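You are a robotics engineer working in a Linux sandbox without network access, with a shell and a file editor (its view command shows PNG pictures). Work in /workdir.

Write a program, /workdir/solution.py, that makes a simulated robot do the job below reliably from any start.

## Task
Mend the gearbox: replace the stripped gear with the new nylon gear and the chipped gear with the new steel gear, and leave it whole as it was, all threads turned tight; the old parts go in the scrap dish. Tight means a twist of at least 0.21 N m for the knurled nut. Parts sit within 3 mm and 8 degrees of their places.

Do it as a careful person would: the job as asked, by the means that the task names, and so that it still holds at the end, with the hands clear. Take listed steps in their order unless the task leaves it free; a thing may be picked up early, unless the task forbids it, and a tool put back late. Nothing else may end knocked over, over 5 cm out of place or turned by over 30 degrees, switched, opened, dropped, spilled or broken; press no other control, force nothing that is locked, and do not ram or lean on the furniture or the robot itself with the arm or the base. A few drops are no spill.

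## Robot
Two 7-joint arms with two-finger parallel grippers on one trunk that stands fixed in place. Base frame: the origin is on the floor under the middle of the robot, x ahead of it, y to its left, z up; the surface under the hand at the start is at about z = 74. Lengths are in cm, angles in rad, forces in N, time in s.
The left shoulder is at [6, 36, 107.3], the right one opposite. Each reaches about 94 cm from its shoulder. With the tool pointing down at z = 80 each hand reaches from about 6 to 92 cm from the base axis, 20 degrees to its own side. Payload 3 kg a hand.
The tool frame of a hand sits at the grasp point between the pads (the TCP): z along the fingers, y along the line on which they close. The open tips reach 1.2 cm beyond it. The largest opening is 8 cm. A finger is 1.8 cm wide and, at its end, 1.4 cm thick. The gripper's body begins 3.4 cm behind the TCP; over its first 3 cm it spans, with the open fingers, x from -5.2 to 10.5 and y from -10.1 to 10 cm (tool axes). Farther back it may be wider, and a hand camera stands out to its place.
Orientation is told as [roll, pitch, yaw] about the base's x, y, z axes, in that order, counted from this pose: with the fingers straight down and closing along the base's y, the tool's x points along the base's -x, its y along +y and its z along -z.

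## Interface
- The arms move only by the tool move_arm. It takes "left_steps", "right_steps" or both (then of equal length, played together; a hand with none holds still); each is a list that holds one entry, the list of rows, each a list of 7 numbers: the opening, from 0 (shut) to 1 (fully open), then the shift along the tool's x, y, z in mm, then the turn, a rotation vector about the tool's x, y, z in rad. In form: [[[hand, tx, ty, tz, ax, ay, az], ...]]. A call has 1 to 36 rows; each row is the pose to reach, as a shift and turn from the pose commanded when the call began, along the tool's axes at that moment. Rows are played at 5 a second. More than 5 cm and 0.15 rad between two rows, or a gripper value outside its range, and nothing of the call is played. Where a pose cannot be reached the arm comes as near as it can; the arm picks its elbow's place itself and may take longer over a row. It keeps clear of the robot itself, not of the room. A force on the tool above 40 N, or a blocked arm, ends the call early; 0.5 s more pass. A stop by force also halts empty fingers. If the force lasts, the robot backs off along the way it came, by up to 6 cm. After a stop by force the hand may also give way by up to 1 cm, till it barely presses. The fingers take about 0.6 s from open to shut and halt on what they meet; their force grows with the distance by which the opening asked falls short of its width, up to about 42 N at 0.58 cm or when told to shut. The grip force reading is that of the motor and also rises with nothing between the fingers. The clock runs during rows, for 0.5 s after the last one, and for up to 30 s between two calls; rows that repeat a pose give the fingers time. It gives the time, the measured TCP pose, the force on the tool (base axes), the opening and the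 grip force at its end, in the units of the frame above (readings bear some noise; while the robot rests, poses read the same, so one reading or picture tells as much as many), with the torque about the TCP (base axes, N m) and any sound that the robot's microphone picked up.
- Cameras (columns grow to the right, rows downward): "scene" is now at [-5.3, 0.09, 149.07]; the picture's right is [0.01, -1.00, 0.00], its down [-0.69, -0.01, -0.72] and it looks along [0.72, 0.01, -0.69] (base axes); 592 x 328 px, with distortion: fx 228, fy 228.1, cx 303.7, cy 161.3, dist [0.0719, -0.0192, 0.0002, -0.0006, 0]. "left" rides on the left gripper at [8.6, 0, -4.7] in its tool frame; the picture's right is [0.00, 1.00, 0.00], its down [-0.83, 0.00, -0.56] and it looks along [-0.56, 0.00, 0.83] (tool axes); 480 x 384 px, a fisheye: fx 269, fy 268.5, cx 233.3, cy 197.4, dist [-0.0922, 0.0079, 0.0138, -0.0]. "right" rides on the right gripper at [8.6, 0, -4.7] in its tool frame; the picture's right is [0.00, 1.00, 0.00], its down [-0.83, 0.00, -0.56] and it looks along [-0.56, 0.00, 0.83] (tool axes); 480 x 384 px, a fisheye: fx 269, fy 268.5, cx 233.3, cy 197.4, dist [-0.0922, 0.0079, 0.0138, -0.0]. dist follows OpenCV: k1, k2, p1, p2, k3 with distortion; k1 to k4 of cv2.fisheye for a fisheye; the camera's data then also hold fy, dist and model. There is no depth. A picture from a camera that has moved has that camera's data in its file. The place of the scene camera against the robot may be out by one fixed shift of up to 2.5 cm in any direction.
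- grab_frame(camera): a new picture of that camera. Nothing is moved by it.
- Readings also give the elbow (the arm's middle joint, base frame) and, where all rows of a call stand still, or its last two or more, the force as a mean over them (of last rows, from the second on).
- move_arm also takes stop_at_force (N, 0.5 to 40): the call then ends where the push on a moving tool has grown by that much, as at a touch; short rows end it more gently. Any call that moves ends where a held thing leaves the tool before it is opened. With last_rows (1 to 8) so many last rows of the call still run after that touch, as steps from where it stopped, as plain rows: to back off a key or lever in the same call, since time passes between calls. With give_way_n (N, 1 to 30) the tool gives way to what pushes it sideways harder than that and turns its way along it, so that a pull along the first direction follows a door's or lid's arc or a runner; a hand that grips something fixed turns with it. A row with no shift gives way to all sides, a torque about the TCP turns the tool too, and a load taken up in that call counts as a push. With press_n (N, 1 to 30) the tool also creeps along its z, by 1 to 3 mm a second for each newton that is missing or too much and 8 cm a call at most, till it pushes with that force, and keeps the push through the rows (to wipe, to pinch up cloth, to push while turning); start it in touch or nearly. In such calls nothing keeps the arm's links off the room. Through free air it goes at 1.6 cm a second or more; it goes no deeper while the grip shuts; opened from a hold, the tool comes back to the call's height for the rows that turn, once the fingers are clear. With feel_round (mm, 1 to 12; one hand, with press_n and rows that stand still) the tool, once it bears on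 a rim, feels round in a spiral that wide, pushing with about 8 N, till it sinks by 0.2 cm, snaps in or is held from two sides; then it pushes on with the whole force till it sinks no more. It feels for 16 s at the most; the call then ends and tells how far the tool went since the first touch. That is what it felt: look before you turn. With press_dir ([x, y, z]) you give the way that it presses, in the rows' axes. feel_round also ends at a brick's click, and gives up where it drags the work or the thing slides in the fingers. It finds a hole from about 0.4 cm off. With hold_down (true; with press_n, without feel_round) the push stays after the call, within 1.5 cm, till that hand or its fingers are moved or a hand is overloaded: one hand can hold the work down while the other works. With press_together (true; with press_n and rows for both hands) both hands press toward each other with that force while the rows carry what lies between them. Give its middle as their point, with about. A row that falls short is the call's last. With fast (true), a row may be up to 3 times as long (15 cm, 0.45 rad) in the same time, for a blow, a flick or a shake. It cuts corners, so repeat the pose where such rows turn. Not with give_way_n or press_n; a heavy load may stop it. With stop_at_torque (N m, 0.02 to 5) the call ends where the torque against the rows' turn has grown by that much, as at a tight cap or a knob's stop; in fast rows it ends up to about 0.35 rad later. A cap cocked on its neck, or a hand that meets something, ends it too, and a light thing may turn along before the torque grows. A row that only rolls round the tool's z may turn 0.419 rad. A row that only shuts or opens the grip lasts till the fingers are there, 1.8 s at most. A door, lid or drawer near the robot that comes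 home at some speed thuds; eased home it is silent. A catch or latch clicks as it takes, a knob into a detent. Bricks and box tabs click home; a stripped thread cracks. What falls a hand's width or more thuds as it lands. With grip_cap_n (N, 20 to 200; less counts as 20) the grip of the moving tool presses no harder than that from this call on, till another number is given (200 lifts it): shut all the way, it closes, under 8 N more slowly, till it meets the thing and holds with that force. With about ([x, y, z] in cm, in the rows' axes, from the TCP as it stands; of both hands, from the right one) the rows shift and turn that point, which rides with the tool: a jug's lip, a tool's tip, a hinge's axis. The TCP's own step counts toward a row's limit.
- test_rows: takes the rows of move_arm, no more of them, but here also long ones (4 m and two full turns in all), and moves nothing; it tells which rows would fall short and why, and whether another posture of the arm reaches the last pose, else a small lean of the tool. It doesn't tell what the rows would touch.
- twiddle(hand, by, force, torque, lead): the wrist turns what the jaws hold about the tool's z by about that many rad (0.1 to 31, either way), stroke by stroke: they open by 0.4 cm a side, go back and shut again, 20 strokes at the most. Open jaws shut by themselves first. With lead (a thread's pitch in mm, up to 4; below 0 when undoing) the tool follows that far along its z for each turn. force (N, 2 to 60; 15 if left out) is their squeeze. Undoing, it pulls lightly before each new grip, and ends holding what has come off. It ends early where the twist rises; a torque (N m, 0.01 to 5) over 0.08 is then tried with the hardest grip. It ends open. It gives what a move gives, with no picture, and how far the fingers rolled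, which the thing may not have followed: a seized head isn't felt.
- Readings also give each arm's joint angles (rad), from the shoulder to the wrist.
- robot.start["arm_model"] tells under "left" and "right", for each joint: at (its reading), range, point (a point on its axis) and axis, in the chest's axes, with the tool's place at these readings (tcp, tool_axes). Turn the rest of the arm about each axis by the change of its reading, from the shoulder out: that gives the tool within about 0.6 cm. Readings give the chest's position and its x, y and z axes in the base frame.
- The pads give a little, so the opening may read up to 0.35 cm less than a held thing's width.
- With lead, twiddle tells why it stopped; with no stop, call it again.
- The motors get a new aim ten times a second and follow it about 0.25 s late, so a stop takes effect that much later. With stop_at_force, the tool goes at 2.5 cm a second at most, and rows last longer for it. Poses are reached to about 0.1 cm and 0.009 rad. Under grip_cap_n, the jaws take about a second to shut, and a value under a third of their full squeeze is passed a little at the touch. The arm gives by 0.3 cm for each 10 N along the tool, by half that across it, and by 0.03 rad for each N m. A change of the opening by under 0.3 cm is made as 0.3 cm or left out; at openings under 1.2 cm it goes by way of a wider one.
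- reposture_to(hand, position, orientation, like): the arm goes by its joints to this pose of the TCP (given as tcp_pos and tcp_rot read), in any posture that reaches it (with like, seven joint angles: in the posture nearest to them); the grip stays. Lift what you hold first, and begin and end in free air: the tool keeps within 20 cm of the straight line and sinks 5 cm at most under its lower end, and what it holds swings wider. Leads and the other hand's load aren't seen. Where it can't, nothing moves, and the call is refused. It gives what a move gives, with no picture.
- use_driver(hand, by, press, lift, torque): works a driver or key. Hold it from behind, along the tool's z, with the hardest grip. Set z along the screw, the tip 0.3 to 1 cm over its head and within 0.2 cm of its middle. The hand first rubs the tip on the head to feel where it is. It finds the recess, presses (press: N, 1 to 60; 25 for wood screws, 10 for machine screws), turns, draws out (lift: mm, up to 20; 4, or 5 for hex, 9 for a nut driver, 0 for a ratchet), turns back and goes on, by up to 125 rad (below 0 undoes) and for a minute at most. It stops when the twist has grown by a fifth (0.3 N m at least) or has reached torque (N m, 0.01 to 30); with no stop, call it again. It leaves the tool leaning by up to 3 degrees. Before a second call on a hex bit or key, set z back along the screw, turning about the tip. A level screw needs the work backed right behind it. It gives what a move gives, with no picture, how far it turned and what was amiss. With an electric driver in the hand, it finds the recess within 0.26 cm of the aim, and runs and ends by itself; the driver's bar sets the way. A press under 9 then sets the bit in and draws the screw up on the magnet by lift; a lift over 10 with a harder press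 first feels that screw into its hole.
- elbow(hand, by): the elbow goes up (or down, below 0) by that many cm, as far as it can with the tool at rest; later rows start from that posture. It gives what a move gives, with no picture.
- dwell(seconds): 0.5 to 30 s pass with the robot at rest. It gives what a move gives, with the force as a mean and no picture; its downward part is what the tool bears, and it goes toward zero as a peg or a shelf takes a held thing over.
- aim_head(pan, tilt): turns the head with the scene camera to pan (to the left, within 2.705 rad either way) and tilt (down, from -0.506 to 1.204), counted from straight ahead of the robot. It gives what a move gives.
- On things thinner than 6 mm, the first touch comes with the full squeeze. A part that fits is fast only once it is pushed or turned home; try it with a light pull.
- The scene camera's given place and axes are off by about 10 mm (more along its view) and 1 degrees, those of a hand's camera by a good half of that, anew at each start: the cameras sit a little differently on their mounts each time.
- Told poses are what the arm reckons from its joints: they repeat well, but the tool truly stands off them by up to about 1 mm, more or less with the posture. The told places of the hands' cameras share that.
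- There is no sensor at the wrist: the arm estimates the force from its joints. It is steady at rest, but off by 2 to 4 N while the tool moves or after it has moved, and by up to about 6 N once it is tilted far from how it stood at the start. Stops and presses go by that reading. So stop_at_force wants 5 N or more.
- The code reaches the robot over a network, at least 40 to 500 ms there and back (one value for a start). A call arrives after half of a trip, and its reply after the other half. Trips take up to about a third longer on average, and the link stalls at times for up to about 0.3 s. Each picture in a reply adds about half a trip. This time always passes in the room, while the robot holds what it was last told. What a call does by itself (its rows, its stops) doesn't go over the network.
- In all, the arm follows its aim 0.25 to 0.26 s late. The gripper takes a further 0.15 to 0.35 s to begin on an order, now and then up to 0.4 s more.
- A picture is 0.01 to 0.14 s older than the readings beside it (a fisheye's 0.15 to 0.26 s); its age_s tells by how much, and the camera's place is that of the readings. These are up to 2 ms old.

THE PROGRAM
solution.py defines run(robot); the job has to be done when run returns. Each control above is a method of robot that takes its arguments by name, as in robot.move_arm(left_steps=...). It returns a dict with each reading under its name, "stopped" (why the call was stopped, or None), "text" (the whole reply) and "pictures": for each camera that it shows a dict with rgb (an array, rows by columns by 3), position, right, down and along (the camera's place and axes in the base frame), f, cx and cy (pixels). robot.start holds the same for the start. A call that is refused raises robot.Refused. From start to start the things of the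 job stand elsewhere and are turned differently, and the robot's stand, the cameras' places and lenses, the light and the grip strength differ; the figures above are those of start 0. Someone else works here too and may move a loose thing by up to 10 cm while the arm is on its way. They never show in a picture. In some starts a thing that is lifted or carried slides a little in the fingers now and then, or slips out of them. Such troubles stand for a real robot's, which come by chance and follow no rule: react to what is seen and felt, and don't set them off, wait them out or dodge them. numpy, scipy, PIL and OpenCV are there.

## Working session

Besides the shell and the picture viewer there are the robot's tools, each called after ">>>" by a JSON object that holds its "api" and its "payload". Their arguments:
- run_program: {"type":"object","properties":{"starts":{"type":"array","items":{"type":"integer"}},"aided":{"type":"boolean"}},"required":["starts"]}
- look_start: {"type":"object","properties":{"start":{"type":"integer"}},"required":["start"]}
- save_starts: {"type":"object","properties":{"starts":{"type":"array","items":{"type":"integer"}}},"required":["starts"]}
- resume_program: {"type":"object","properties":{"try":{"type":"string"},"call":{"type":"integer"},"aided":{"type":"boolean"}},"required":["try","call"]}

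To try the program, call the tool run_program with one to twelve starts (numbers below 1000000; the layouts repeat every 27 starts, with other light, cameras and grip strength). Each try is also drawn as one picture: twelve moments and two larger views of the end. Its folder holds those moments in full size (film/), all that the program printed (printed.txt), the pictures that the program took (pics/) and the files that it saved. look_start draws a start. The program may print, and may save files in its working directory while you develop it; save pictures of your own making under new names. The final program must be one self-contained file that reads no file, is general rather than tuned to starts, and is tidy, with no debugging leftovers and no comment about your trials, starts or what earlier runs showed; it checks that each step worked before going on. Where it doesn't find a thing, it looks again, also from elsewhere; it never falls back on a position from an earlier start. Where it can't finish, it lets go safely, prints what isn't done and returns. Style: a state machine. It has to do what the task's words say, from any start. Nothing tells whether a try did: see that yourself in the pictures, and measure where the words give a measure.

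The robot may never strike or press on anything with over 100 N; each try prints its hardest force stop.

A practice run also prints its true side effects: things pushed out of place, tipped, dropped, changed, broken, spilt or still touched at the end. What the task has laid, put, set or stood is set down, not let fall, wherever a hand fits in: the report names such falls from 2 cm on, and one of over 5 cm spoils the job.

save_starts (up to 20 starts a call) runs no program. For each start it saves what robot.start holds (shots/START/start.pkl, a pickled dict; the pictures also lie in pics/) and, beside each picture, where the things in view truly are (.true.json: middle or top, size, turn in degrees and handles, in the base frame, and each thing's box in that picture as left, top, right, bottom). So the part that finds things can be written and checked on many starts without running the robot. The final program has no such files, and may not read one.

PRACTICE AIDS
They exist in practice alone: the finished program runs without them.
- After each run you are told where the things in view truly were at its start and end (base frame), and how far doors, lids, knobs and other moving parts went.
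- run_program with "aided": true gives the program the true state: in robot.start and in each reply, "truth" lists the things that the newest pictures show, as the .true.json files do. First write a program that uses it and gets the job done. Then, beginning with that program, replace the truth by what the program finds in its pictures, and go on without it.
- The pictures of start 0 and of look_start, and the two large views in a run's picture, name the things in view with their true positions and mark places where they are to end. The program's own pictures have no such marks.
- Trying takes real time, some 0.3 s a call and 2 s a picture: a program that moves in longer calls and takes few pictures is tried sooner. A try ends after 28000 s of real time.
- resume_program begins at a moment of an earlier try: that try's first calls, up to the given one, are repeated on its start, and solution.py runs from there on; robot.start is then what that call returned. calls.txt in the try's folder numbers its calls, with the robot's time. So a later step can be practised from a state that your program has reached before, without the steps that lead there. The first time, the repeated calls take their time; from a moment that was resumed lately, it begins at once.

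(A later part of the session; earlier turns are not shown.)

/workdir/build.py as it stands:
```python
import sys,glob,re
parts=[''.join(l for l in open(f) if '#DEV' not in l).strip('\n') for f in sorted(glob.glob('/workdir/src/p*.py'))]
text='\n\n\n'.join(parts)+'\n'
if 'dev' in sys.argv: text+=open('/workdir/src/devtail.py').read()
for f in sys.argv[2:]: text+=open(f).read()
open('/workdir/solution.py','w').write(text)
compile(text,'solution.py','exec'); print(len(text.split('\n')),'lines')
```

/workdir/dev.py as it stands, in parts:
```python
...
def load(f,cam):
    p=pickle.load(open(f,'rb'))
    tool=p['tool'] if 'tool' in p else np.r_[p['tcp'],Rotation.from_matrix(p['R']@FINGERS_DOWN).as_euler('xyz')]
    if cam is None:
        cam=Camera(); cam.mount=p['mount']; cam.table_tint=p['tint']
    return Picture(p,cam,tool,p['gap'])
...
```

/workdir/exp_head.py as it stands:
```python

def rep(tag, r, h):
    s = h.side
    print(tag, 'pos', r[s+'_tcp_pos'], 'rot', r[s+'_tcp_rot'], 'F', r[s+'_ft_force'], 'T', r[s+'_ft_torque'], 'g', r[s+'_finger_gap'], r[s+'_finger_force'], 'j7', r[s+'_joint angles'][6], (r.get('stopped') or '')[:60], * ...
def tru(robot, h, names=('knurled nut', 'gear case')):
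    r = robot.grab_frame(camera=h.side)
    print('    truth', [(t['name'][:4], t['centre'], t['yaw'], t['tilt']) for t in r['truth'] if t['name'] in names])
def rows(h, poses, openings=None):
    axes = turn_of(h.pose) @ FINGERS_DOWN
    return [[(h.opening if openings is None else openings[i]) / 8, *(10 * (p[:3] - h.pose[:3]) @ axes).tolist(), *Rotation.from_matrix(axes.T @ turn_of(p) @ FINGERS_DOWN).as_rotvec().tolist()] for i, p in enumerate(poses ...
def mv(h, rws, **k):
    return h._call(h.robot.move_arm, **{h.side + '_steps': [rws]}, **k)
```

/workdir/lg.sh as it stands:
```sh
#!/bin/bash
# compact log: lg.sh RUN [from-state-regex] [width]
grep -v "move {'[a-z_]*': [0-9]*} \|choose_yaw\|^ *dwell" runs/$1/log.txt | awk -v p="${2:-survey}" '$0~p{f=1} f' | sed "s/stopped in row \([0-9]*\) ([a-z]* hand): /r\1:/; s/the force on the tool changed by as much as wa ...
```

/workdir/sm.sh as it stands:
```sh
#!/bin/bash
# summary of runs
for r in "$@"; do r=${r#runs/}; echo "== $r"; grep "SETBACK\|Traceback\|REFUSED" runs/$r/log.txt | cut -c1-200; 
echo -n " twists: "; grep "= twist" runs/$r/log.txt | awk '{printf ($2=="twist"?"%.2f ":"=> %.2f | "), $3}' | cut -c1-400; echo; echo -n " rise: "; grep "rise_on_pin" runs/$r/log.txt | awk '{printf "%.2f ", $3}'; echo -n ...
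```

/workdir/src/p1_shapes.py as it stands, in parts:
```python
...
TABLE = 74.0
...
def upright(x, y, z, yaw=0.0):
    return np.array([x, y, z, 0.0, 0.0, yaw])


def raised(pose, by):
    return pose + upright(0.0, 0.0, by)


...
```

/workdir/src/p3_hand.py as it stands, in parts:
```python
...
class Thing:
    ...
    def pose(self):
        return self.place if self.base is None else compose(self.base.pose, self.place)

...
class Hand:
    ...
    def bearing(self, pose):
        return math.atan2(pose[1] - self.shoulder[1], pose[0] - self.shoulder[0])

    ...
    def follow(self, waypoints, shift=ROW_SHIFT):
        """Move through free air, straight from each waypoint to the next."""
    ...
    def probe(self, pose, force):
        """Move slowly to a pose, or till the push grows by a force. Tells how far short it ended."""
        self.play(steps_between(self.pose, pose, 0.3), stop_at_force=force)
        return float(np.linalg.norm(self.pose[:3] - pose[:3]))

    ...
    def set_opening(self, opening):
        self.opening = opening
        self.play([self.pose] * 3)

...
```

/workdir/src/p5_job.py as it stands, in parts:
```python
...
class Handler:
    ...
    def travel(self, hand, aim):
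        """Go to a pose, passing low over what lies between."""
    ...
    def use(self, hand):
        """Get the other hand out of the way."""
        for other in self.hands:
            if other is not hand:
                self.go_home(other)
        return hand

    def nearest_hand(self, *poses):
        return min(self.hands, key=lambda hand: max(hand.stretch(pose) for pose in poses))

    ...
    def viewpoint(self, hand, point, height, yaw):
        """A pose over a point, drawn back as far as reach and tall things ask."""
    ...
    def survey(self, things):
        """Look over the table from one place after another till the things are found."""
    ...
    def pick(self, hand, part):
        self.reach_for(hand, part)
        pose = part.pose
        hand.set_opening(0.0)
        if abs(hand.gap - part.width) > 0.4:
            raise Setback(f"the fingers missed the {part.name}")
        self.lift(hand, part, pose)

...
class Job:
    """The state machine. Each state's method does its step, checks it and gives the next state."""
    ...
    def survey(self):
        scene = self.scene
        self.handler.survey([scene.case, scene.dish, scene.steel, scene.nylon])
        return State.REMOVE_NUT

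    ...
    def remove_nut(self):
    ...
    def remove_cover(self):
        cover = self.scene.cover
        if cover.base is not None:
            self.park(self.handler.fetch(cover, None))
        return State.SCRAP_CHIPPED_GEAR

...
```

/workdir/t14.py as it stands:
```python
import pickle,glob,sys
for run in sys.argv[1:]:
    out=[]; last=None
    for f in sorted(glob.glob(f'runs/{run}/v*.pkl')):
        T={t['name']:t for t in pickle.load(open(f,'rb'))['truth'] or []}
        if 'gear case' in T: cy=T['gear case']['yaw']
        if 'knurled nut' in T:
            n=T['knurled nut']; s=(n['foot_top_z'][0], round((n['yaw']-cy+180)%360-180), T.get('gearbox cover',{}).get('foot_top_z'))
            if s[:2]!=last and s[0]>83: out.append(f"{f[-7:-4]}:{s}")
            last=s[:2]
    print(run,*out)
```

```bash
cd /workdir && ./sm.sh runs/026_*; ./lg.sh 026_start19 "> start_nut" 250 | head -90
```

```text
== 026_start14
 twists: -0.02 0.04 0.04 -0.07 -0.05 0.01 -0.08 0.09 -0.07 0.03 0.07 0.06 -0.03 => 0.12 | -0.21 -0.10 -0.01 0.17 0.31 0.18 0.14 0.19 -0.04 -0.02 -0.03 -0.07 0.09 => 0.22 | 0.17 0.03 -0.02 -0.29 0.21 0.35 0.27 0.12 -0.08 -0.16 -0.31 -0.14 -0.15 => 0.50 | 

 rise: 0.05 0.10 -0.15 0.70 0.00  grip 43.7836
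026_start14 001:(83.8, 0) 011:(85.3, 159) 051:(87.6, 75) 052:(84.5, 75) 054:(83.8, 54)
== 026_start16
 twists: 0.05 -0.01 -0.24 -0.16 -0.01 0.15 0.21 0.10 0.11 -0.06 -0.03 -0.31 -0.07 => 0.28 | 

 rise: 0.00 -0.15 -0.15 0.70 -0.05  grip 38.9489
026_start16 001:(83.8, 0) 011:(85.3, 161) 057:(87.6, 74) 058:(84.5, 74) 060:(83.8, 54)
== 026_start17
     SETBACK the fingers missed the steel gear
 twists: -0.04 0.06 -0.05 0.08 0.11 0.09 0.08 0.02 0.13 0.10 0.06 0.18 0.16 => 0.02 | -0.20 -0.15 -0.28 0.24 0.13 0.12 0.32 0.05 0.13 0.04 -0.10 0.03 -0.01 => 0.33 | 

 rise: 0.15 -0.15 -0.05 0.65 -0.10  grip 34.9706
026_start17 001:(83.8, 0) 011:(85.4, 162) 054:(87.6, 77) 055:(84.5, 77) 057:(83.8, 57)
== 026_start18
 twists: 0.15 0.10 0.08 0.11 -0.03 -0.03 -0.14 -0.15 -0.28 0.10 0.29 0.13 -0.03 => 0.32 | 

 rise: 0.00 -0.15 0.05 0.60 -0.10  grip 39.9489
026_start18 001:(83.8, 0) 011:(85.3, 151) 056:(87.6, 67) 057:(84.5, 68) 059:(83.8, 47)
== 026_start19
       SETBACK the knurled nut slipped out of the fingers
   SETBACK the knurled nut stopped -0.5 cm off its seat
   SETBACK the knurled nut stopped -0.7 cm off its seat
   SETBACK the knurled nut stopped -0.7 cm off its seat
   SETBACK the knurled nut stopped -0.7 cm off its seat
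   SETBACK the knurled nut stopped -0.7 cm off its seat
 twists: 
 rise: 0.05 -0.05 -0.10  grip 36.843
026_start19 001:(83.8, 0) 011:(85.3, 150) 063:(87.5, 79) 068:(87.6, 79) 073:(87.7, 79) 078:(87.7, 79) 083:(87.5, 79)
== 026_start21
 twists: 0.27 0.22 0.34 0.11 -0.24 0.07 0.25 0.17 0.13 0.06 0.50 0.33 0.15 => 0.35 | 

 rise: -0.05 -0.10 0.05 0.70 -0.05  grip 40.983
026_start21 001:(83.8, 0) 011:(85.3, 162) 055:(87.6, 73) 056:(84.5, 74) 058:(83.8, 50)
== 026_start22
 twists: -0.12 0.06 0.18 0.00 0.09 0.34 0.23 0.08 -0.03 0.11 0.09 0.05 0.06 => 0.28 | 

 rise: 0.10 -0.15 0.00 0.65 -0.10  grip 35.0011
026_start22 001:(83.8, 0) 011:(85.3, 159) 053:(87.6, 76) 054:(84.5, 72) 056:(83.8, 54)
== 026_start23
 twists: 0.04 -0.08 -0.09 0.06 -0.05 0.00 -0.07 -0.01 0.06 -0.07 0.07 0.12 0.12 => 0.00 | -0.13 -0.02 -0.06 -0.06 0.02 -0.03 -0.07 0.04 -0.05 -0.16 0.06 -0.10 -0.09 => 0.15 | 0.05 -0.04 -0.04 -0.08 -0.21 -0.12 -0.12 0.00 -0.17 -0.27 0.06 -0.07 0.06 => 0.00 | -0.20 0.07 -0.02 -0.06 -0.12 0.00 0.00 0.03 0.13 0.27 0.09 0.03 -0.12 => 0.39 | 

 rise: 0.15 0.05 -0.05 0.70 -0.10  grip 38.016
026_start23 001:(83.8, 0) 011:(85.3, 159) 052:(87.7, 76) 053:(84.5, 76) 055:(83.8, 57)
 > start_nut
 > look_at right gear case
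 #270 picture v056 right
 = track True gear case on None [ 76.55 -11.03 74. 0. 0. -1.32] ERR [-0.07 -0.03 0. ] tilt 0.00 yaw -0.011 sup [0.82] 
 > pick right knurled nut
 > reach_for right knurled nut
 > look_at right knurled nut 0.3232799095463708
 #272 picture v057 right
 = track True knurled nut on None [ 62.97 -17.02 74. 0. 0. -2.78] ERR [-0.03 -0.02 0. ] tilt 0.00 sup [0.94] 
 #275 579.9 move {8, 'force': 8} [62.95, -17.03, 75.5] [-0.005, 0.004, 0.323] F [-0.6, 1.1, -1.0] Tz -0.02 g 4.17 0.1 E [32, -29, 127] 
 > lift right knurled nut [ 62.97 -17.02 74. 0. 0. -2.78]
 #277 picture v058 right
 #278 584.0 move {5, 'force': 25} [62.95, -17.02, 77.01] [-0.005, 0.002, 0.323] F [-0.6, 1.3, -0.8] Tz -0.02 g 2.94 37.0 E [31, -30, 127] 
 > thread_on right
 > look_at right gear case 0.34023028653944065
 SETBACK the knurled nut slipped out of the fingers
 > find_astray knurled nut
 #283 picture v059 right
 = spot True knurled nut on None [ 62.49 -21.48 74. 0. 0. 0. ] ERR [-0.51 -4.48 -1.5 ] tilt 0.00 sup [0.91] 
 > start_nut
 > look_at right gear case
 #285 picture v060 right
 = track True gear case on None [ 76.56 -11.02 74. 0. 0. -1.32] ERR [-0.06 -0.03 0. ] tilt 0.00 yaw -0.012 sup [0.8] 
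 > pick right knurled nut
 > reach_for right knurled nut
 > look_at right knurled nut 0.2515781604246547
 #287 picture v061 right
 = track True knurled nut on None [ 62.49 -21.55 74. 0. 0. 0. ] ERR [-0.51 -4.55 -1.5 ] tilt 0.00 sup [0.68] 
 #290 604.2 move {8, 'force': 8} [62.48, -21.54, 75.54] [0.002, -0.005, 0.246] F [1.6, 2.5, -0.6] Tz -0.07 g 4.17 0.0 E [31, -31, 128] 
 > lift right knurled nut [ 62.49 -21.55 74. 0. 0. 0. ]
 #292 picture v062 right
 #293 608.9 move {5, 'force': 25} [62.51, -21.59, 76.98] [0.002, -0.003, 0.248] F [2.2, 2.7, -1.4] Tz -0.08 g 2.85 36.2 E [30, -31, 128] 
 > thread_on right
 > look_at right gear case 0.3401833514237932
 #295 picture v063 right
 = measure_grip None knurled nut on right [ 76.54 -11.04 87.64 -0. -0. 0.09] ERR [-0.06 -0.04 0.14] tilt 3.14 sup [0.19] [ 0.02 0. -1.52 -0. 0. -0.25]
 = track True gear case on None [ 76.58 -11. 74. 0. 0. -1.32] ERR [-0.03 -0. 0. ] tilt 0.00 yaw -0.011 sup [0.65] 
 #298 617.6 move {9, 'force': 7} [76.54, -11.0, 85.5] [0.0, -0.007, 0.34] F [-0.3, 1.4, 0.0] Tz 0.13 g 2.85 35.7 E [34, -28, 121] r8:force
 = thread_on -0.5198637403131385
 #299 619.7 move {6, 'force': 25} [76.5, -10.99, 87.06] [0.0, -0.007, 0.34] F [-1.3, 1.1, -3.7] Tz -0.12 g 2.85 36.1 E [34, -28, 122] 
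 = free_spot [ 63. -17. 74. 0. 0. 0.09]
 > set_down right [ 63. -17. 74. 0. 0. 0.09] None
 #301 picture v064 right
 = measure_grip None knurled nut on right [ 63. -16.98 76.6 -0. 0. 0.08] ERR [-0.1 -0.08 -0. ] tilt 3.14 sup [0.66] [ 0.02 0. -2.02 -0. 0. -0.25]
 #303 626.4 move {7, 'force': 6} [63.02, -16.96, 76.22] [0.002, 0.0, 0.316] F [2.4, 1.4, -1.2] Tz 0.04 g 2.82 34.8 E [31, -29, 127] r5:force
 SETBACK the knurled nut stopped -0.5 cm off its seat
 > start_nut
 > look_at right gear case
 #307 picture v065 right
 = track True gear case on None [ 76.58 -11.04 74. 0. 0. -1.32] ERR [-0.04 -0.04 0. ] tilt 0.00 yaw -0.011 sup [0.78] 
 > pick right knurled nut
 > reach_for right knurled nut
 > look_at right knurled nut 0.32234210487696646
 #309 picture v066 right
 = track True knurled nut on None [ 63.08 -17.14 74. 0. 0. 0.07] ERR [-0.02 -0.24 0. ] tilt 3.14 sup [0.69] 
 #312 644.1 move {9, 'force': 8} [63.05, -17.11, 75.48] [-0.003, 0.0, 0.32] F [-1.0, 1.5, -1.2] Tz -0.02 g 4.2 0.1 E [32, -29, 126] 
 > lift right knurled nut [ 63.08 -17.14 74. 0. 0. 0.07]
 #314 picture v067 right
 #315 648.4 move {5, 'force': 25} [63.06, -17.09, 76.97] [-0.003, 0.0, 0.32] F [0.9, 1.7, -2.7] Tz -0.08 g 2.85 36.9 E [31, -30, 127] 
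 > thread_on right
 > look_at right gear case 0.33996297617905386
 #317 picture v068 right
 = measure_grip None knurled nut on right [ 76.56 -11.13 87.63 -0. -0. 0.08] ERR [-0.04 -0.03 0.03] tilt 3.14 sup [0.61] [ 0.01 0. -1.5 0. 0. -0.25]
 = track True gear case on None [ 76.6 -11.01 74. 0. 0. -1.32] ERR [-0.02 -0.01 0. ] tilt 0.00 yaw -0.011 sup [0.67] 
 #320 656.4 move {10, 'force': 7} [76.65, -11.05, 86.45] [-0.005, 0.003, 0.345] F [-0.9, 1.7, -2.4] Tz -0.02 g 2.85 37.7 E [34, -27, 121] r5:force
 #321 664.2 move {3, 'press_n': 8, 'feel_round': 4} [76.53, -11.13, 85.29] [-0.002, -0.009, 0.347] F [1.7, 1.2, -1.6] Tz 0.06 g 2.85 37.2 E [34, -27, 121] the right tool went since the first touch: [-0.1, -0.07, -0.01]|r3:it sank and bears again, or 
 = thread_on -0.709981551707682
 #322 666.4 move {7, 'force': 25} [76.52, -11.11, 87.08] [-0.002, -0.009, 0.347] F [1.1, 0.6, -2.4] Tz 0.0 g 2.85 36.9 E [34, -28, 122] 
 = free_spot [ 63. -17. 74. 0. 0. 0.09]
 > set_down right [ 63. -17. 74. 0. 0. 0.09] None
 #324 picture v069 right
 = measure_grip None knurled nut on right [ 63.01 -17.03 76.98 -0. 0. 0.07] ERR [ 0.01 -0.03 -0.02] tilt 3.14 sup [0.74] [ 0.01 0. -1.5 0. 0. -0.25]
 #326 673.3 move {7, 'force': 6} [63.01, -16.96, 75.48] [0.0, -0.007, 0.321] F [-0.4, 3.2, -1.6] Tz 0.04 g 2.85 37.0 E [32, -29, 126] r6:force
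 SETBACK the knurled nut stopped -0.7 cm off its seat
 > start_nut
 > look_at right gear case
 #330 picture v070 right
 = track True gear case on None [ 76.56 -11.04 74. 0. 0. -1.32] ERR [-0.06 -0.04 0. ] tilt 0.00 yaw -0.013 sup [0.8] 
 > pick right knurled nut
 > reach_for right knurled nut
 > look_at right knurled nut 0.32232886006747963
 #332 picture v071 right
 = track True knurled nut on None [ 63.01 -17.05 74. 0. 0. 0.07] ERR [-0.09 -0.05 0. ] tilt 3.14 sup [0.69] 
 #335 691.0 move {8, 'force': 8} [63.1, -17.0, 75.56] [0.0, -0.007, 0.323] F [0.8, 3.0, -0.4] Tz 0.04 g 4.14 0.0 E [31, -29, 126] 
 > lift right knurled nut [ 63.01 -17.05 74. 0. 0. 0.07]
 #337 picture v072 right
 #338 695.1 move {5, 'force': 25} [63.06, -17.02, 76.99] [0.0, -0.007, 0.323] F [0.7, 1.2, -2.7] Tz -0.13 g 2.85 36.9 E [31, -30, 127] 
 > thread_on right
 > look_at right gear case 0.34000473683089366
 #340 picture v073 right
```

```bash
cd /workdir && grep -B3 -A6 "SETBACK.*slipped" runs/026_start19/log.txt | cut -c1-280; for r in runs/02[356]_*; do echo $r $(grep "measure_grip" $r/log.txt | grep -v "[ ]-3\.[012][0-9]* .*\]$" | sed 's/.*None \([a-z]* *[a-z]*\) on.*ERR \[\([^]]*\)\].*sup \[[0-9.]*\] \[\([^]]*\)\]/\1 \2 \3/' | awk '{n=NF; printf "%s:%s(%s) ", substr($1,1,3), $(n-3), $(n-6)}'); done
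```

```text
     = choose_yaw 0.34023028653944065
     > look_at right gear case 0.34023028653944065
       #279 585.6 move {'right_steps': 11} [66.0, -15.65, 83.39] [-0.005, 0.005, 0.323] F [1.2, 1.2, -1.7] Tz -0.11 g 0.0 29.2 E [30, -30, 129] stopped in row 4 (right hand): the held thing left the tool; the commanded pose is now the measured one
       SETBACK the knurled nut slipped out of the fingers
 #280 587.4 move {'right_steps': 3} [66.03, -15.6, 83.37] [-0.005, 0.004, 0.323] F [-0.7, 0.7, -0.6] Tz -0.1 g 1.29 0.0 E [30, -30, 129] 
 #281 588.8 move {'right_steps': 3} [66.03, -15.65, 87.44] [-0.005, 0.002, 0.323] F [0.5, 1.4, -1.8] Tz -0.08 g 1.29 0.1 E [28, -30, 131] 
 > find_astray knurled nut
   #282 590.7 move {'right_steps': 5} [65.96, -15.7, 93.06] [-0.005, 0.002, 0.323] F [1.6, -0.3, -0.5] Tz -0.07 g 7.98 0.0 E [26, -31, 133] 
   #283 picture v059 right
   = spot True knurled nut on None [ 62.49 -21.48  74.     0.     0.     0.  ] ERR [-0.51 -4.48 -1.5 ] tilt 0.00 sup [0.91] 
runs/023_start1 knu:-1.44(-0.07) knu:-1.44(-0.02) cov:-4.96(0.) cov:-4.96(-0.02) cov:-4.85(0.) cov:-4.85(0.11) knu:-1.52(-0.) knu:-1.52(0.01)
runs/023_start13 knu:-1.39(-0.07) knu:-1.39(-0.04) cov:-4.87(-0.) cov:-4.87(0.01) ste:-3.3(0.) ste:-3.3(0.) cov:-4.89(0.) cov:-4.89(0.) knu:-1.46(0.) knu:-1.46(-0.01)
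runs/023_start2 knu:-1.36(-0.) knu:-1.36(-0.06) cov:-4.94(0.) cov:-4.94(0.07) chi:-3.3(0.) chi:-3.3(-0.02) chi:-3.3(0.01) cov:-4.89(-0.) cov:-4.89(0.08) knu:-1.54(0.) knu:-1.54(-0.04) knu:-1.54(0.03) knu:-1.54(0.01) knu:-1.54(-0.03) knu:-1.54(-0.01) knu:-1.54(-0.06) knu:-1.54(-0.01) knu:-1.54(-0.03) knu:-1.54(-0.03) knu:-1.54(0.39) knu:-1.54(0.33) knu:-1.54(0.36) knu:-1.54(0.71) knu:-1.54(0.7) knu:-1.54(0.72) knu:-1.54(0.68) knu:-1.54(0.74) knu:-1.54(0.68) knu:-1.54(0.69) knu:-1.54(0.75) knu:-1.54(0.69) knu:-1.54(0.7) knu:-1.54(0.71) knu:-1.54(0.76) knu:-1.54(0.69) knu:-1.54(0.73) knu:-1.54(0.7) knu:-1.54(0.71) knu:-1.54(0.74) knu:-1.54(0.68) knu:-1.54(1.) knu:-1.54(0.95) knu:-1.54(0.96) knu:-1.54(0.94) knu:-1.54(1.04) knu:-1.54(0.93) knu:-1.54(0.95) knu:-1.54(0.93)
runs/023_start3 knu:-1.44(0.01) knu:-1.44(-0.03) cov:-4.96(0.) cov:-4.96(0.01) cov:-4.94(0.) cov:-4.94(0.03) knu:-1.46(0.) knu:-1.46(0.07)
runs/025_start10 knu:-1.35(-0.05) cov:-4.94(-0.01) cov:-4.92(0.05) knu:-1.48(0.02)
runs/025_start11 knu:-1.4(-0.09) cov:-4.95(0.) cov:-4.91(0.03) knu:-1.5(0.03)
runs/025_start12 knu:-1.37(-0.04) cov:-4.92(0.) cov:-4.92(-0.03) knu:-1.46(0.05)
runs/025_start9 knu:-1.35(-0.03) cov:-4.98(0.03) chi:-3.34(-0.02) cov:-4.89(0.03) knu:-1.48(-0.01)
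runs/026_start14 knu:-1.37(0.) cov:-4.82(0.03) cov:-4.91(-0.03) knu:-1.48(0.01)
runs/026_start16 knu:-1.46(-0.1) cov:-4.89(0.07) cov:-4.96(0.03) knu:-1.46(-0.06)
runs/026_start17 knu:-1.45(-0.12) cov:-4.88(-0.01) chi:-3.31(0.02) chi:-3.31(0.06) cov:-4.88(0.06) knu:-1.47(0.02)
runs/026_start18 knu:-1.36(-0.13) cov:-4.83(0.07) cov:-4.94(0.02) knu:-1.48(0.04)
runs/026_start19 cov:-5.32(0.02) ste:-3.56(-0.01) cov:-4.89(0.09) knu:-1.52(0.14) knu:-2.02(-0.) knu:-1.5(0.03) knu:-1.5(-0.02) knu:-1.57(-0.05) knu:-1.57(0.23) knu:-1.48(0.) knu:-1.88(0.01) knu:-1.45(-0.01) knu:-1.45(0.04)
runs/026_start21 knu:-1.49(-0.12) cov:-4.88(0.04) chi:-3.3(0.06) chi:-3.3(-0.02) cov:-4.88(0.) knu:-1.52(0.02)
runs/026_start22 cov:-4.92(-0.03) ste:-3.3(0.07) cov:-4.84(0.) knu:-1.54(0.)
runs/026_start23 knu:-1.39(-0.12) cov:-4.94(0.04) ste:-3.34(0.01) cov:-4.92(0.06) knu:-1.5(-0.02)
```

View /workdir/runs/026_start19/film.png

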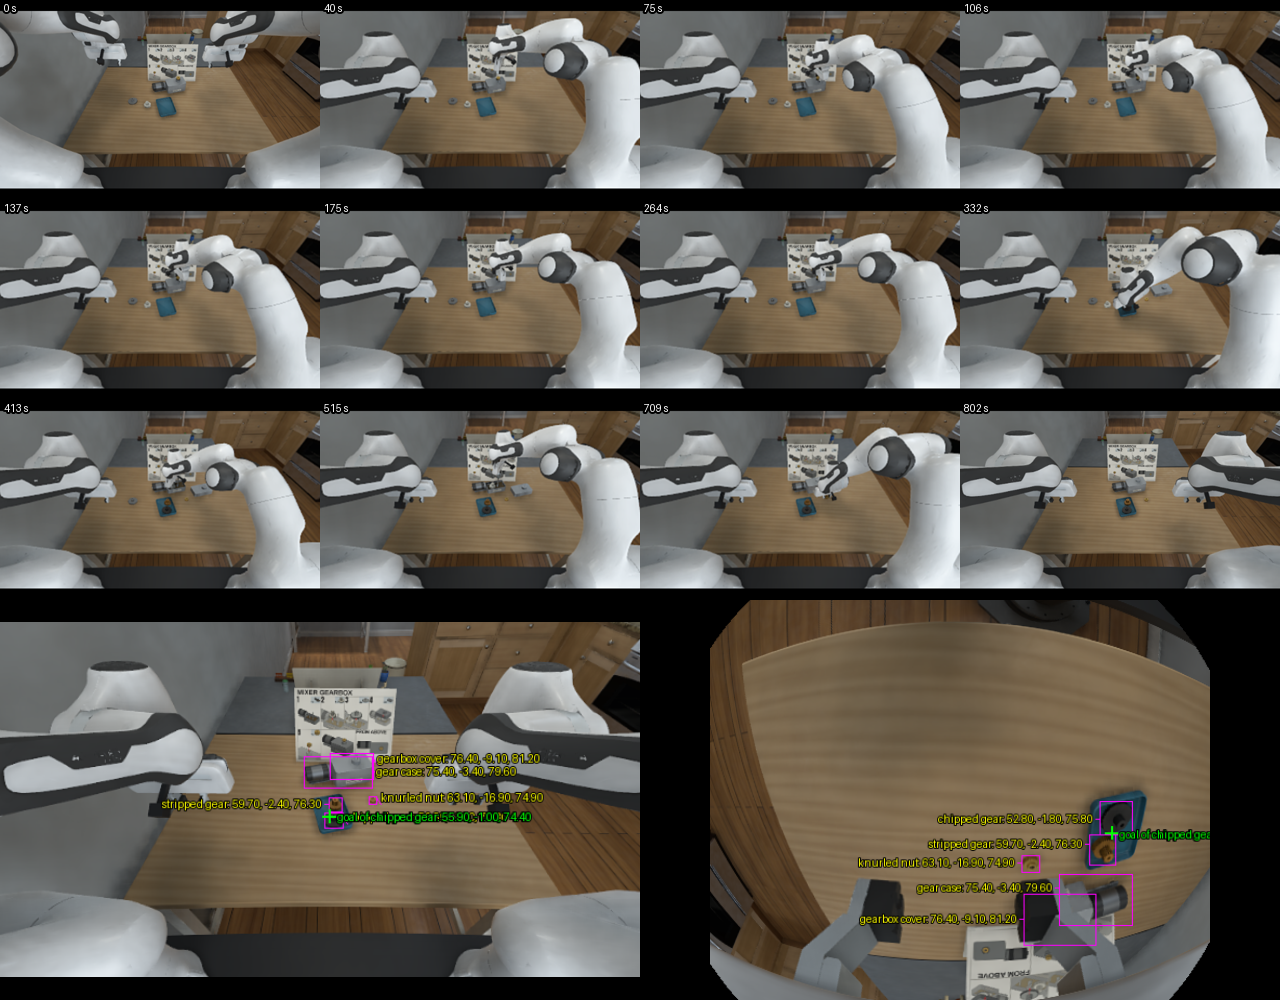

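```bash
cd /workdir && python3 - <<'EOF'
import pickle
s=pickle.load(open('shots/0/start.pkl','rb'))
for side in ('left','right'):
    m=s['arm_model'][side]
    print(side, m.keys() if isinstance(m,dict) else len(m))
    for j in (m['joints'] if isinstance(m,dict) and 'joints' in m else m): print('  ',j)
EOF
cat > e5.py <<'EOF'

def run(robot):
    job = Job(robot); H = job.handler
    L, R = H.hands
    L.follow([L.home]); R.follow([R.home])
    for hand in H.hands:
        for stretch in (40, 50, 60, 68):
            b = -0.5 * hand.sign
            p = upright(hand.shoulder[0] + stretch * math.cos(b), hand.shoulder[1] + stretch * math.sin(b), 77, b)
            line = f'{hand.side} {stretch}:'
            for off in (-2.2, -1.57, -0.8, 0, 0.8, 1.57, 2.2):
                ok = ''
                for pitch in (-0.45, 0.8, 1.0, 1.2):
                    q = p + [0, 0, 0, 0, 0, off]
                    ways = [hand.pose + (q - hand.pose) * k / 6 for k in range(1, 7)] + [q + [0, 0, 0, 0, pitch * k / 4, 0] for k in range(1, 5)]
                    r = robot.test_rows(**{hand.side + '_steps': [rows(hand, ways)]})
                    t = r['text']
                    if stretch == 40 and off == 0: print(t[:300])
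                    ok += '.' if 'short' in t.lower() and 'no row' not in t.lower() else 'Y'
                line += f' {off}:{ok}'
            print(line)
    hand = R
    p = upright(48, -15, 90, 0.46 + 1.57)
    hand.opening = 2.9
    hand.follow([p])
    for pitch in (0, -0.3, -0.45, -0.6, -0.75, 0.6, 0.8, 0.95, 1.1, 1.25, 1.4):
        try:
            hand.follow([p + [0, 0, -5, 0, pitch, 0]])
            if pitch in (0, 1.1): 
                L.follow([np.array([45, 12, 88, -1.0, 0, 0])]) if False else None
                robot.grab_frame(camera='scene')
            hand.probe(p + [0, 0, -16, 0, pitch, 0], 6)
            print(pitch, hand.pose.round(2), hand.elbow)
            hand.follow([p + [0, 0, -5, 0, pitch, 0]])
        except Setback as e: print(pitch, e)
EOF
python3 build.py x exp_head.py e5.py
```

```text
left dict_keys(['at', 'range', 'point', 'axis', 'slides', 'tcp', 'tool_axes'])
   at
   range
   point
   axis
   slides
   tcp
   tool_axes
right dict_keys(['at', 'range', 'point', 'axis', 'slides', 'tcp', 'tool_axes'])
   at
   range
   point
   axis
   slides
   tcp
   tool_axes
1432 lines
```

>>> {"api": "run_program", "payload": {"starts": [1], "aided": true}}

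```text
start 1: the program ran to its end; ended at 128 s after 271 calls; force stops 0; side effects: none; picture: runs/027_start1/film.png
truly, at the start (base frame, cm): gear case middle [69.2, -6.1, 79.6], turned -113.0 degrees; nylon gear middle [58.7, 15.2, 75.9], turned -125.0 degrees; steel gear middle [67.5, 23.9, 75.4], turned -85.0 degrees; gearbox cover middle [66.6, -11.3, 81.2], turned -113.0 degrees; knurled nut middle [65.5, -12.9, 84.7], turned -113.0 degrees; scrap top [68.0, -33.0, 74.4], turned -90.0 degrees; scrap dish middle [68.0, -33.0, 75.1], turned -90.0 degrees
truly, at the end (base frame, cm): gear case middle [69.2, -6.1, 79.6], turned -113.0 degrees; nylon gear middle [58.7, 15.2, 75.9], turned -125.0 degrees; steel gear middle [67.5, 23.9, 75.4], turned -85.0 degrees; gearbox cover middle [66.6, -11.3, 81.2], turned -113.0 degrees; knurled nut middle [65.5, -12.9, 84.7], turned -113.0 degrees; scrap top [68.0, -33.0, 74.4], turned -90.0 degrees; scrap dish middle [68.0, -33.0, 75.1], turned -90.0 degrees
every row is in reach
every row is in reach
every row is in reach
every row is in reach
left 40: -2.2:YYYY -1.57:YYYY -0.8:YYYY 0:YYYY 0.8:YYYY 1.57:YYYY 2.2:YYYY
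left 50: -2.2:YYYY -1.57:YYYY -0.8:YYYY 0:YYYY 0.8:YYYY 1.57:YYYY 2.2:YYYY
left 60: -2.2:YYYY -1.57:YYYY -0.8:YYYY 0:YY.. 0.8:YYYY 1.57:YYYY 2.2:YYYY
left 68: -2.2:YYYY -1.57:YYYY -0.8:YY.. 0:Y... 0.8:YY.. 1.57:YYYY 2.2:YYYY
every row is in reach
every row is in reach
every row is in reach
every row is in reach
right 40: -2.2:YYYY -1.57:YYYY -0.8:YYYY 0:YYYY 0.8:YYYY 1.57:YYYY 2.2:YYYY
right 50: -2.2:YYYY -1.57:YYYY -0.8:YYYY 0:YYYY 0.8:YYYY 1.57:YYYY 2.2:YYYY
right 60: -2.2:YYYY -1.57:YYYY -0.8:YYYY 0:YY.. 0.8:YYYY 1.57:YYYY 2.2:YYYY
right 68: -2.2:YYYY -1.57:YYYY -0.8:YY.. 0:Y... 0.8:YY.. 1.57:YYYY 2.2:YYYY
0 [ 4.801e+01 -1.504e+01  7.525e+01  1.000e-02  0.000e+00  2.020e+00] [ 25.4  -26.18 131.62]
-0.3 [ 48.   -15.05  75.45   0.    -0.3    2.03] [ 26.91 -29.38 131.51]
-0.45 [ 48.07 -15.03  75.5   -0.    -0.46   2.03] [ 27.7  -30.69 131.12]
-0.6 [ 48.01 -15.01  76.83   0.    -0.6    2.04] [ 27.69 -32.08 131.39]
-0.75 [ 48.01 -14.98  78.52  -0.    -0.75   2.03] [ 27.79 -33.59 131.5 ]
0.6 [ 48.02 -15.01  75.53   0.     0.6    2.04] [ 23.29 -20.99 130.49]
0.8 [ 4.798e+01 -1.493e+01  7.550e+01 -1.000e-02  8.000e-01  2.020e+00] [ 23.21 -19.   129.3 ]
0.95 [ 48.02 -14.98  75.58  -0.     0.95   2.03] [ 23.3  -17.59 128.  ]
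1.1 [ 48.01 -14.98  76.59   0.     1.1    2.03] [ 23.1  -16.19 126.92]
1.25 [ 47.99 -14.98  77.5    0.     1.25   2.03] [ 22.87 -14.81 125.49]
1.4 [ 4.802e+01 -1.500e+01  7.833e+01  1.000e-02  1.400e+00  2.040e+00] [ 22.6  -13.3  123.79]
```

```bash
cd /workdir && cat > e6.py <<'EOF'

def run(robot):
    """Practice data: topple parts on purpose and photograph them."""
    import pickle
    job = Job(robot); H = job.handler; sc = job.scene
    job.survey(); job.remove_nut(); job.remove_cover()
    n = [0]
    rng = np.random.default_rng(int(robot.start['left_tcp_pos'][0] * 100))
    def truth(hand, name, around):
        H.travel(hand, H.viewpoint(hand, upright(*around[:2], TABLE), 22, hand.bearing(around)))
        r = robot.grab_frame(camera=hand.side)
        return {t['name']: t for t in r['truth']}[name]
    def shots(hand, part, around):
        hand.opening = 8
        t = truth(hand, part.name, around); c = np.array(t['centre'])
        print(n[0], part.name, t['centre'], 'tilt', t['tilt'], 'yaw', t['yaw'], t['size'], t['foot_top_z'])
        out = []
        for k, (p, h, turn) in enumerate([(around, 19, 0), (c, 10, 0), (c, 10, 0.9), (c, 10, -0.9)]):
            H.travel(hand, H.viewpoint(hand, upright(*p[:2], TABLE + 2 * (k > 0)), h, hand.bearing(c) + turn))
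            r = robot.grab_frame(camera=hand.side); d = dict(r['pictures'][hand.side])
            d.update(tool=hand.pose, gap=hand.gap, mount=hand.camera.mount, tint=hand.camera.table_tint, truth=r['truth'], name=part.name, around=around)
            pickle.dump(d, open(f'w{n[0]:02d}_{k}.pkl', 'wb'))
        n[0] += 1
        return t
    for part in (sc.nut, sc.nylon, sc.steel):
        hand = H.use(H.nearest_hand(part.pose))
        H.pick(hand, part)
        b = -0.45 * hand.sign
        spot = upright(hand.shoulder[0] + 44 * math.cos(b), hand.shoulder[1] + 44 * math.sin(b), TABLE)
        for k in range(5 if part is sc.nut else 3):
            yaw = b + 1.57 * hand.sign * rng.uniform(0.6, 1.2)
            H.travel(hand, upright(*spot[:2], 83, yaw))
            hand.follow([np.r_[spot[:2], 83, 0, 1.45, yaw]]); hand.follow([np.r_[spot[:2], 79.3, 0, 1.45, yaw]])
            hand.load = None; part.base, part.place = None, None
            hand.set_opening(8); hand.follow([raised(hand.pose, 8)])
            t = shots(hand, part, spot); c = np.array(t['centre'])
            if k == (4 if part is sc.nut else 2): break
            yaw = hand.bearing(c) + rng.uniform(-1.2, 1.2)
            H.travel(hand, upright(*c[:2], 82, yaw)); hand.probe(upright(*c[:2], max(75.5, c[2]), yaw), 8); hand.set_opening(0); hand.follow([raised(hand.pose, 6)])
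        away = upright(30 + 8 * (part is sc.steel), spot[1] * 0.3, TABLE)
        yaw = hand.bearing(c)
        H.travel(hand, upright(*c[:2], 82, yaw)); hand.probe(upright(*c[:2], max(75.5, c[2]), yaw), 8); hand.set_opening(0); z = hand.pose[2]; hand.follow([raised(hand.pose, 6)])
        hand.follow([upright(*away[:2], z + 6, yaw), upright(*away[:2], z + 0.2, yaw)]); hand.set_opening(8); hand.follow([raised(hand.pose, 10)])
EOF
python3 build.py x exp_head.py e6.py
```

```text
1440 lines
```

>>> {"api": "run_program", "payload": {"starts": [1,37], "aided": true}}

```text
start 1: the program crashed; ended at 290 s after 144 calls; force stops 1, the hardest at 49 N; side effects: gb cover is still touched; gb nut is still touched; picture: runs/028_start1/film.png
truly, at the start (base frame, cm): gear case middle [69.2, -6.1, 79.6], turned -113.0 degrees; nylon gear middle [58.7, 15.2, 75.9], turned -125.0 degrees; steel gear middle [67.5, 23.9, 75.4], turned -85.0 degrees; gearbox cover middle [66.6, -11.3, 81.2], turned -113.0 degrees; knurled nut middle [65.5, -12.9, 84.7], turned -113.0 degrees; scrap top [68.0, -33.0, 74.4], turned -90.0 degrees; scrap dish middle [68.0, -33.0, 75.1], turned -90.0 degrees
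truly, at the end (base frame, cm): gear case middle [69.2, -6.2, 79.6], turned -113.0 degrees; nylon gear middle [58.7, 15.2, 75.9], turned -125.0 degrees; steel gear middle [67.5, 23.9, 75.4], turned -85.0 degrees; gearbox cover middle [46.8, -23.0, 76.6], turned -113.0 degrees; knurled nut middle [45.8, -16.3, 83.4], turned -166.0 degrees; stripped gear middle [67.3, -8.8, 78.9], turned -113.0 degrees; chipped gear middle [65.5, -12.9, 80.1], turned -113.0 degrees; scrap top [68.0, -33.0, 74.4], turned -90.0 degrees; scrap dish middle [68.0, -33.0, 75.1], turned -90.0 degrees
Traceback (most recent call last):
  File "solution.py", line 1429, in run
    hand.follow([np.r_[spot[:2], 83, 0, 1.45, yaw]]); hand.follow([np.r_[spot[:2], 79.3, 0, 1.45, yaw]])
                                                      ~~~~~~~~~~~^^^^^^^^^^^^^^^^^^^^^^^^^^^^^^^^^^^^^^^
  File "solution.py", line 632, in follow
    raise Setback(f"the {self.side} hand didn't get to its aim: {stopped or 'out of reach'}")
<run_path>.Setback: the right hand didn't get to its aim: stopped in row 2 (right hand): the force on the tool passed its limit at 49 N (the readings are from after the stop); the commanded pose is now the measured one

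start 37: the program crashed; ended at 458 s after 196 calls; force stops 0; side effects: none; picture: runs/028_start37/film.png
truly, at the start (base frame, cm): gear case middle [60.6, -1.3, 79.6], turned -126.0 degrees; nylon gear middle [63.7, 20.6, 75.9], turned -123.0 degrees; steel gear middle [66.2, 29.9, 75.4], turned -85.0 degrees; gearbox cover middle [56.8, -5.7, 81.2], turned -126.0 degrees; knurled nut middle [55.5, -7.0, 84.7], turned -126.0 degrees; scrap top [63.0, -28.0, 74.4], turned -90.0 degrees; scrap dish middle [63.0, -28.0, 75.1], turned -90.0 degrees
truly, at the end (base frame, cm): 
0 knurled nut [45.9, 19.3, 74.9] tilt 180 yaw -44.0 [3.0, 3.0, 1.9] [74.0, 75.9]
1 knurled nut [48.3, 19.5, 75.5] tilt 90 yaw -37.0 [3.0, 3.0, 1.9] [73.6, 77.4]
Traceback (most recent call last):
  File "solution.py", line 1432, in run
    t = shots(hand, part, spot); c = np.array(t['centre'])
  File "solution.py", line 1411, in shots
    t = truth(hand, part.name, around); c = np.array(t['centre'])
  File "solution.py", line 1408, in truth
    return {t['name']: t for t in r['truth']}[name]
           ~~~~~~~~~~~~~~~~~~~~~~~~~~~~~~~~~~^^^^^^
KeyError: 'knurled nut'
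```

View /workdir/runs/028_start37/film.png

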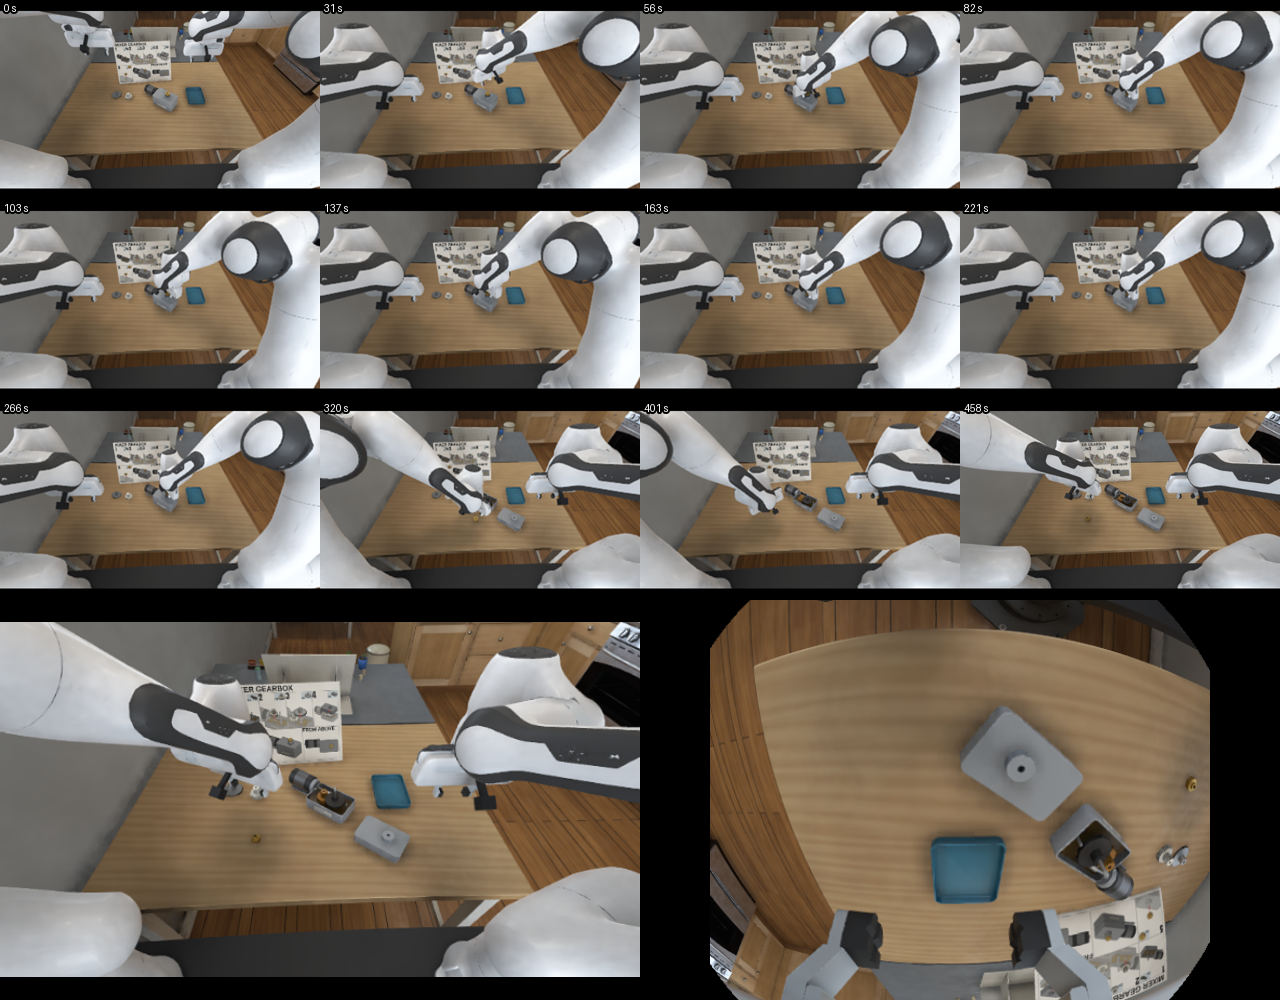

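```bash
cd /workdir && python3 - <<'EOF'
s=open('e6.py').read()
s=s.replace("""        r = robot.grab_frame(camera=hand.side)
        return {t['name']: t for t in r['truth']}[name]""","""        for up in range(3):
            for cam in (hand.side, 'scene'):
                T = {t['name']: t for t in robot.grab_frame(camera=cam)['truth']}
                if name in T: return T[name]
            H.travel(hand, H.viewpoint(hand, upright(*around[:2], TABLE), 14 + 8 * up, hand.bearing(around) + up - 1))
        return T[name]""")
s=s.replace("    job.survey(); job.remove_nut(); job.remove_cover()","    job.survey(); job.remove_nut()")
s=s.replace("away = upright(30 + 8 * (part is sc.steel), spot[1] * 0.3, TABLE)","away = upright(36, -12 + 12 * (part is sc.steel) + 24 * (part is sc.nylon), TABLE)")
s=s.replace("44 * math","46 * math").replace("b = -0.45 * hand.sign","b = -0.2 * hand.sign")
open('e6.py','w').write(s)
EOF
python3 build.py x exp_head.py e6.py
```

```text
1444 lines
```

>>> {"api": "run_program", "payload": {"starts": [1,37], "aided": true}}

```text
start 1: the program crashed; ended at 276 s after 142 calls; force stops 0; side effects: none; picture: runs/029_start1/film.png
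truly, at the start (base frame, cm): gear case middle [69.2, -6.1, 79.6], turned -113.0 degrees; nylon gear middle [58.7, 15.2, 75.9], turned -125.0 degrees; steel gear middle [67.5, 23.9, 75.4], turned -85.0 degrees; gearbox cover middle [66.6, -11.3, 81.2], turned -113.0 degrees; knurled nut middle [65.5, -12.9, 84.7], turned -113.0 degrees; scrap top [68.0, -33.0, 74.4], turned -90.0 degrees; scrap dish middle [68.0, -33.0, 75.1], turned -90.0 degrees
truly, at the end (base frame, cm): 
Traceback (most recent call last):
  File "solution.py", line 1436, in run
    t = shots(hand, part, spot); c = np.array(t['centre'])
  File "solution.py", line 1415, in shots
    t = truth(hand, part.name, around); c = np.array(t['centre'])
  File "solution.py", line 1412, in truth
    return T[name]
           ~^^^^^^
KeyError: 'knurled nut'

start 37: the program crashed; ended at 440 s after 192 calls; force stops 0; side effects: none; picture: runs/029_start37/film.png
truly, at the start (base frame, cm): gear case middle [60.6, -1.3, 79.6], turned -126.0 degrees; nylon gear middle [63.7, 20.6, 75.9], turned -123.0 degrees; steel gear middle [66.2, 29.9, 75.4], turned -85.0 degrees; gearbox cover middle [56.8, -5.7, 81.2], turned -126.0 degrees; knurled nut middle [55.5, -7.0, 84.7], turned -126.0 degrees; scrap top [63.0, -28.0, 74.4], turned -90.0 degrees; scrap dish middle [63.0, -28.0, 75.1], turned -90.0 degrees
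truly, at the end (base frame, cm): 
0 knurled nut [50.9, 28.8, 74.9] tilt 180 yaw -36.0 [3.0, 3.0, 1.9] [74.0, 75.9]
1 knurled nut [52.1, 28.0, 74.9] tilt 0 yaw -46.0 [3.0, 3.0, 1.9] [74.0, 75.9]
Traceback (most recent call last):
  File "solution.py", line 1436, in run
    t = shots(hand, part, spot); c = np.array(t['centre'])
  File "solution.py", line 1415, in shots
    t = truth(hand, part.name, around); c = np.array(t['centre'])
  File "solution.py", line 1412, in truth
    return T[name]
           ~^^^^^^
KeyError: 'knurled nut'
```

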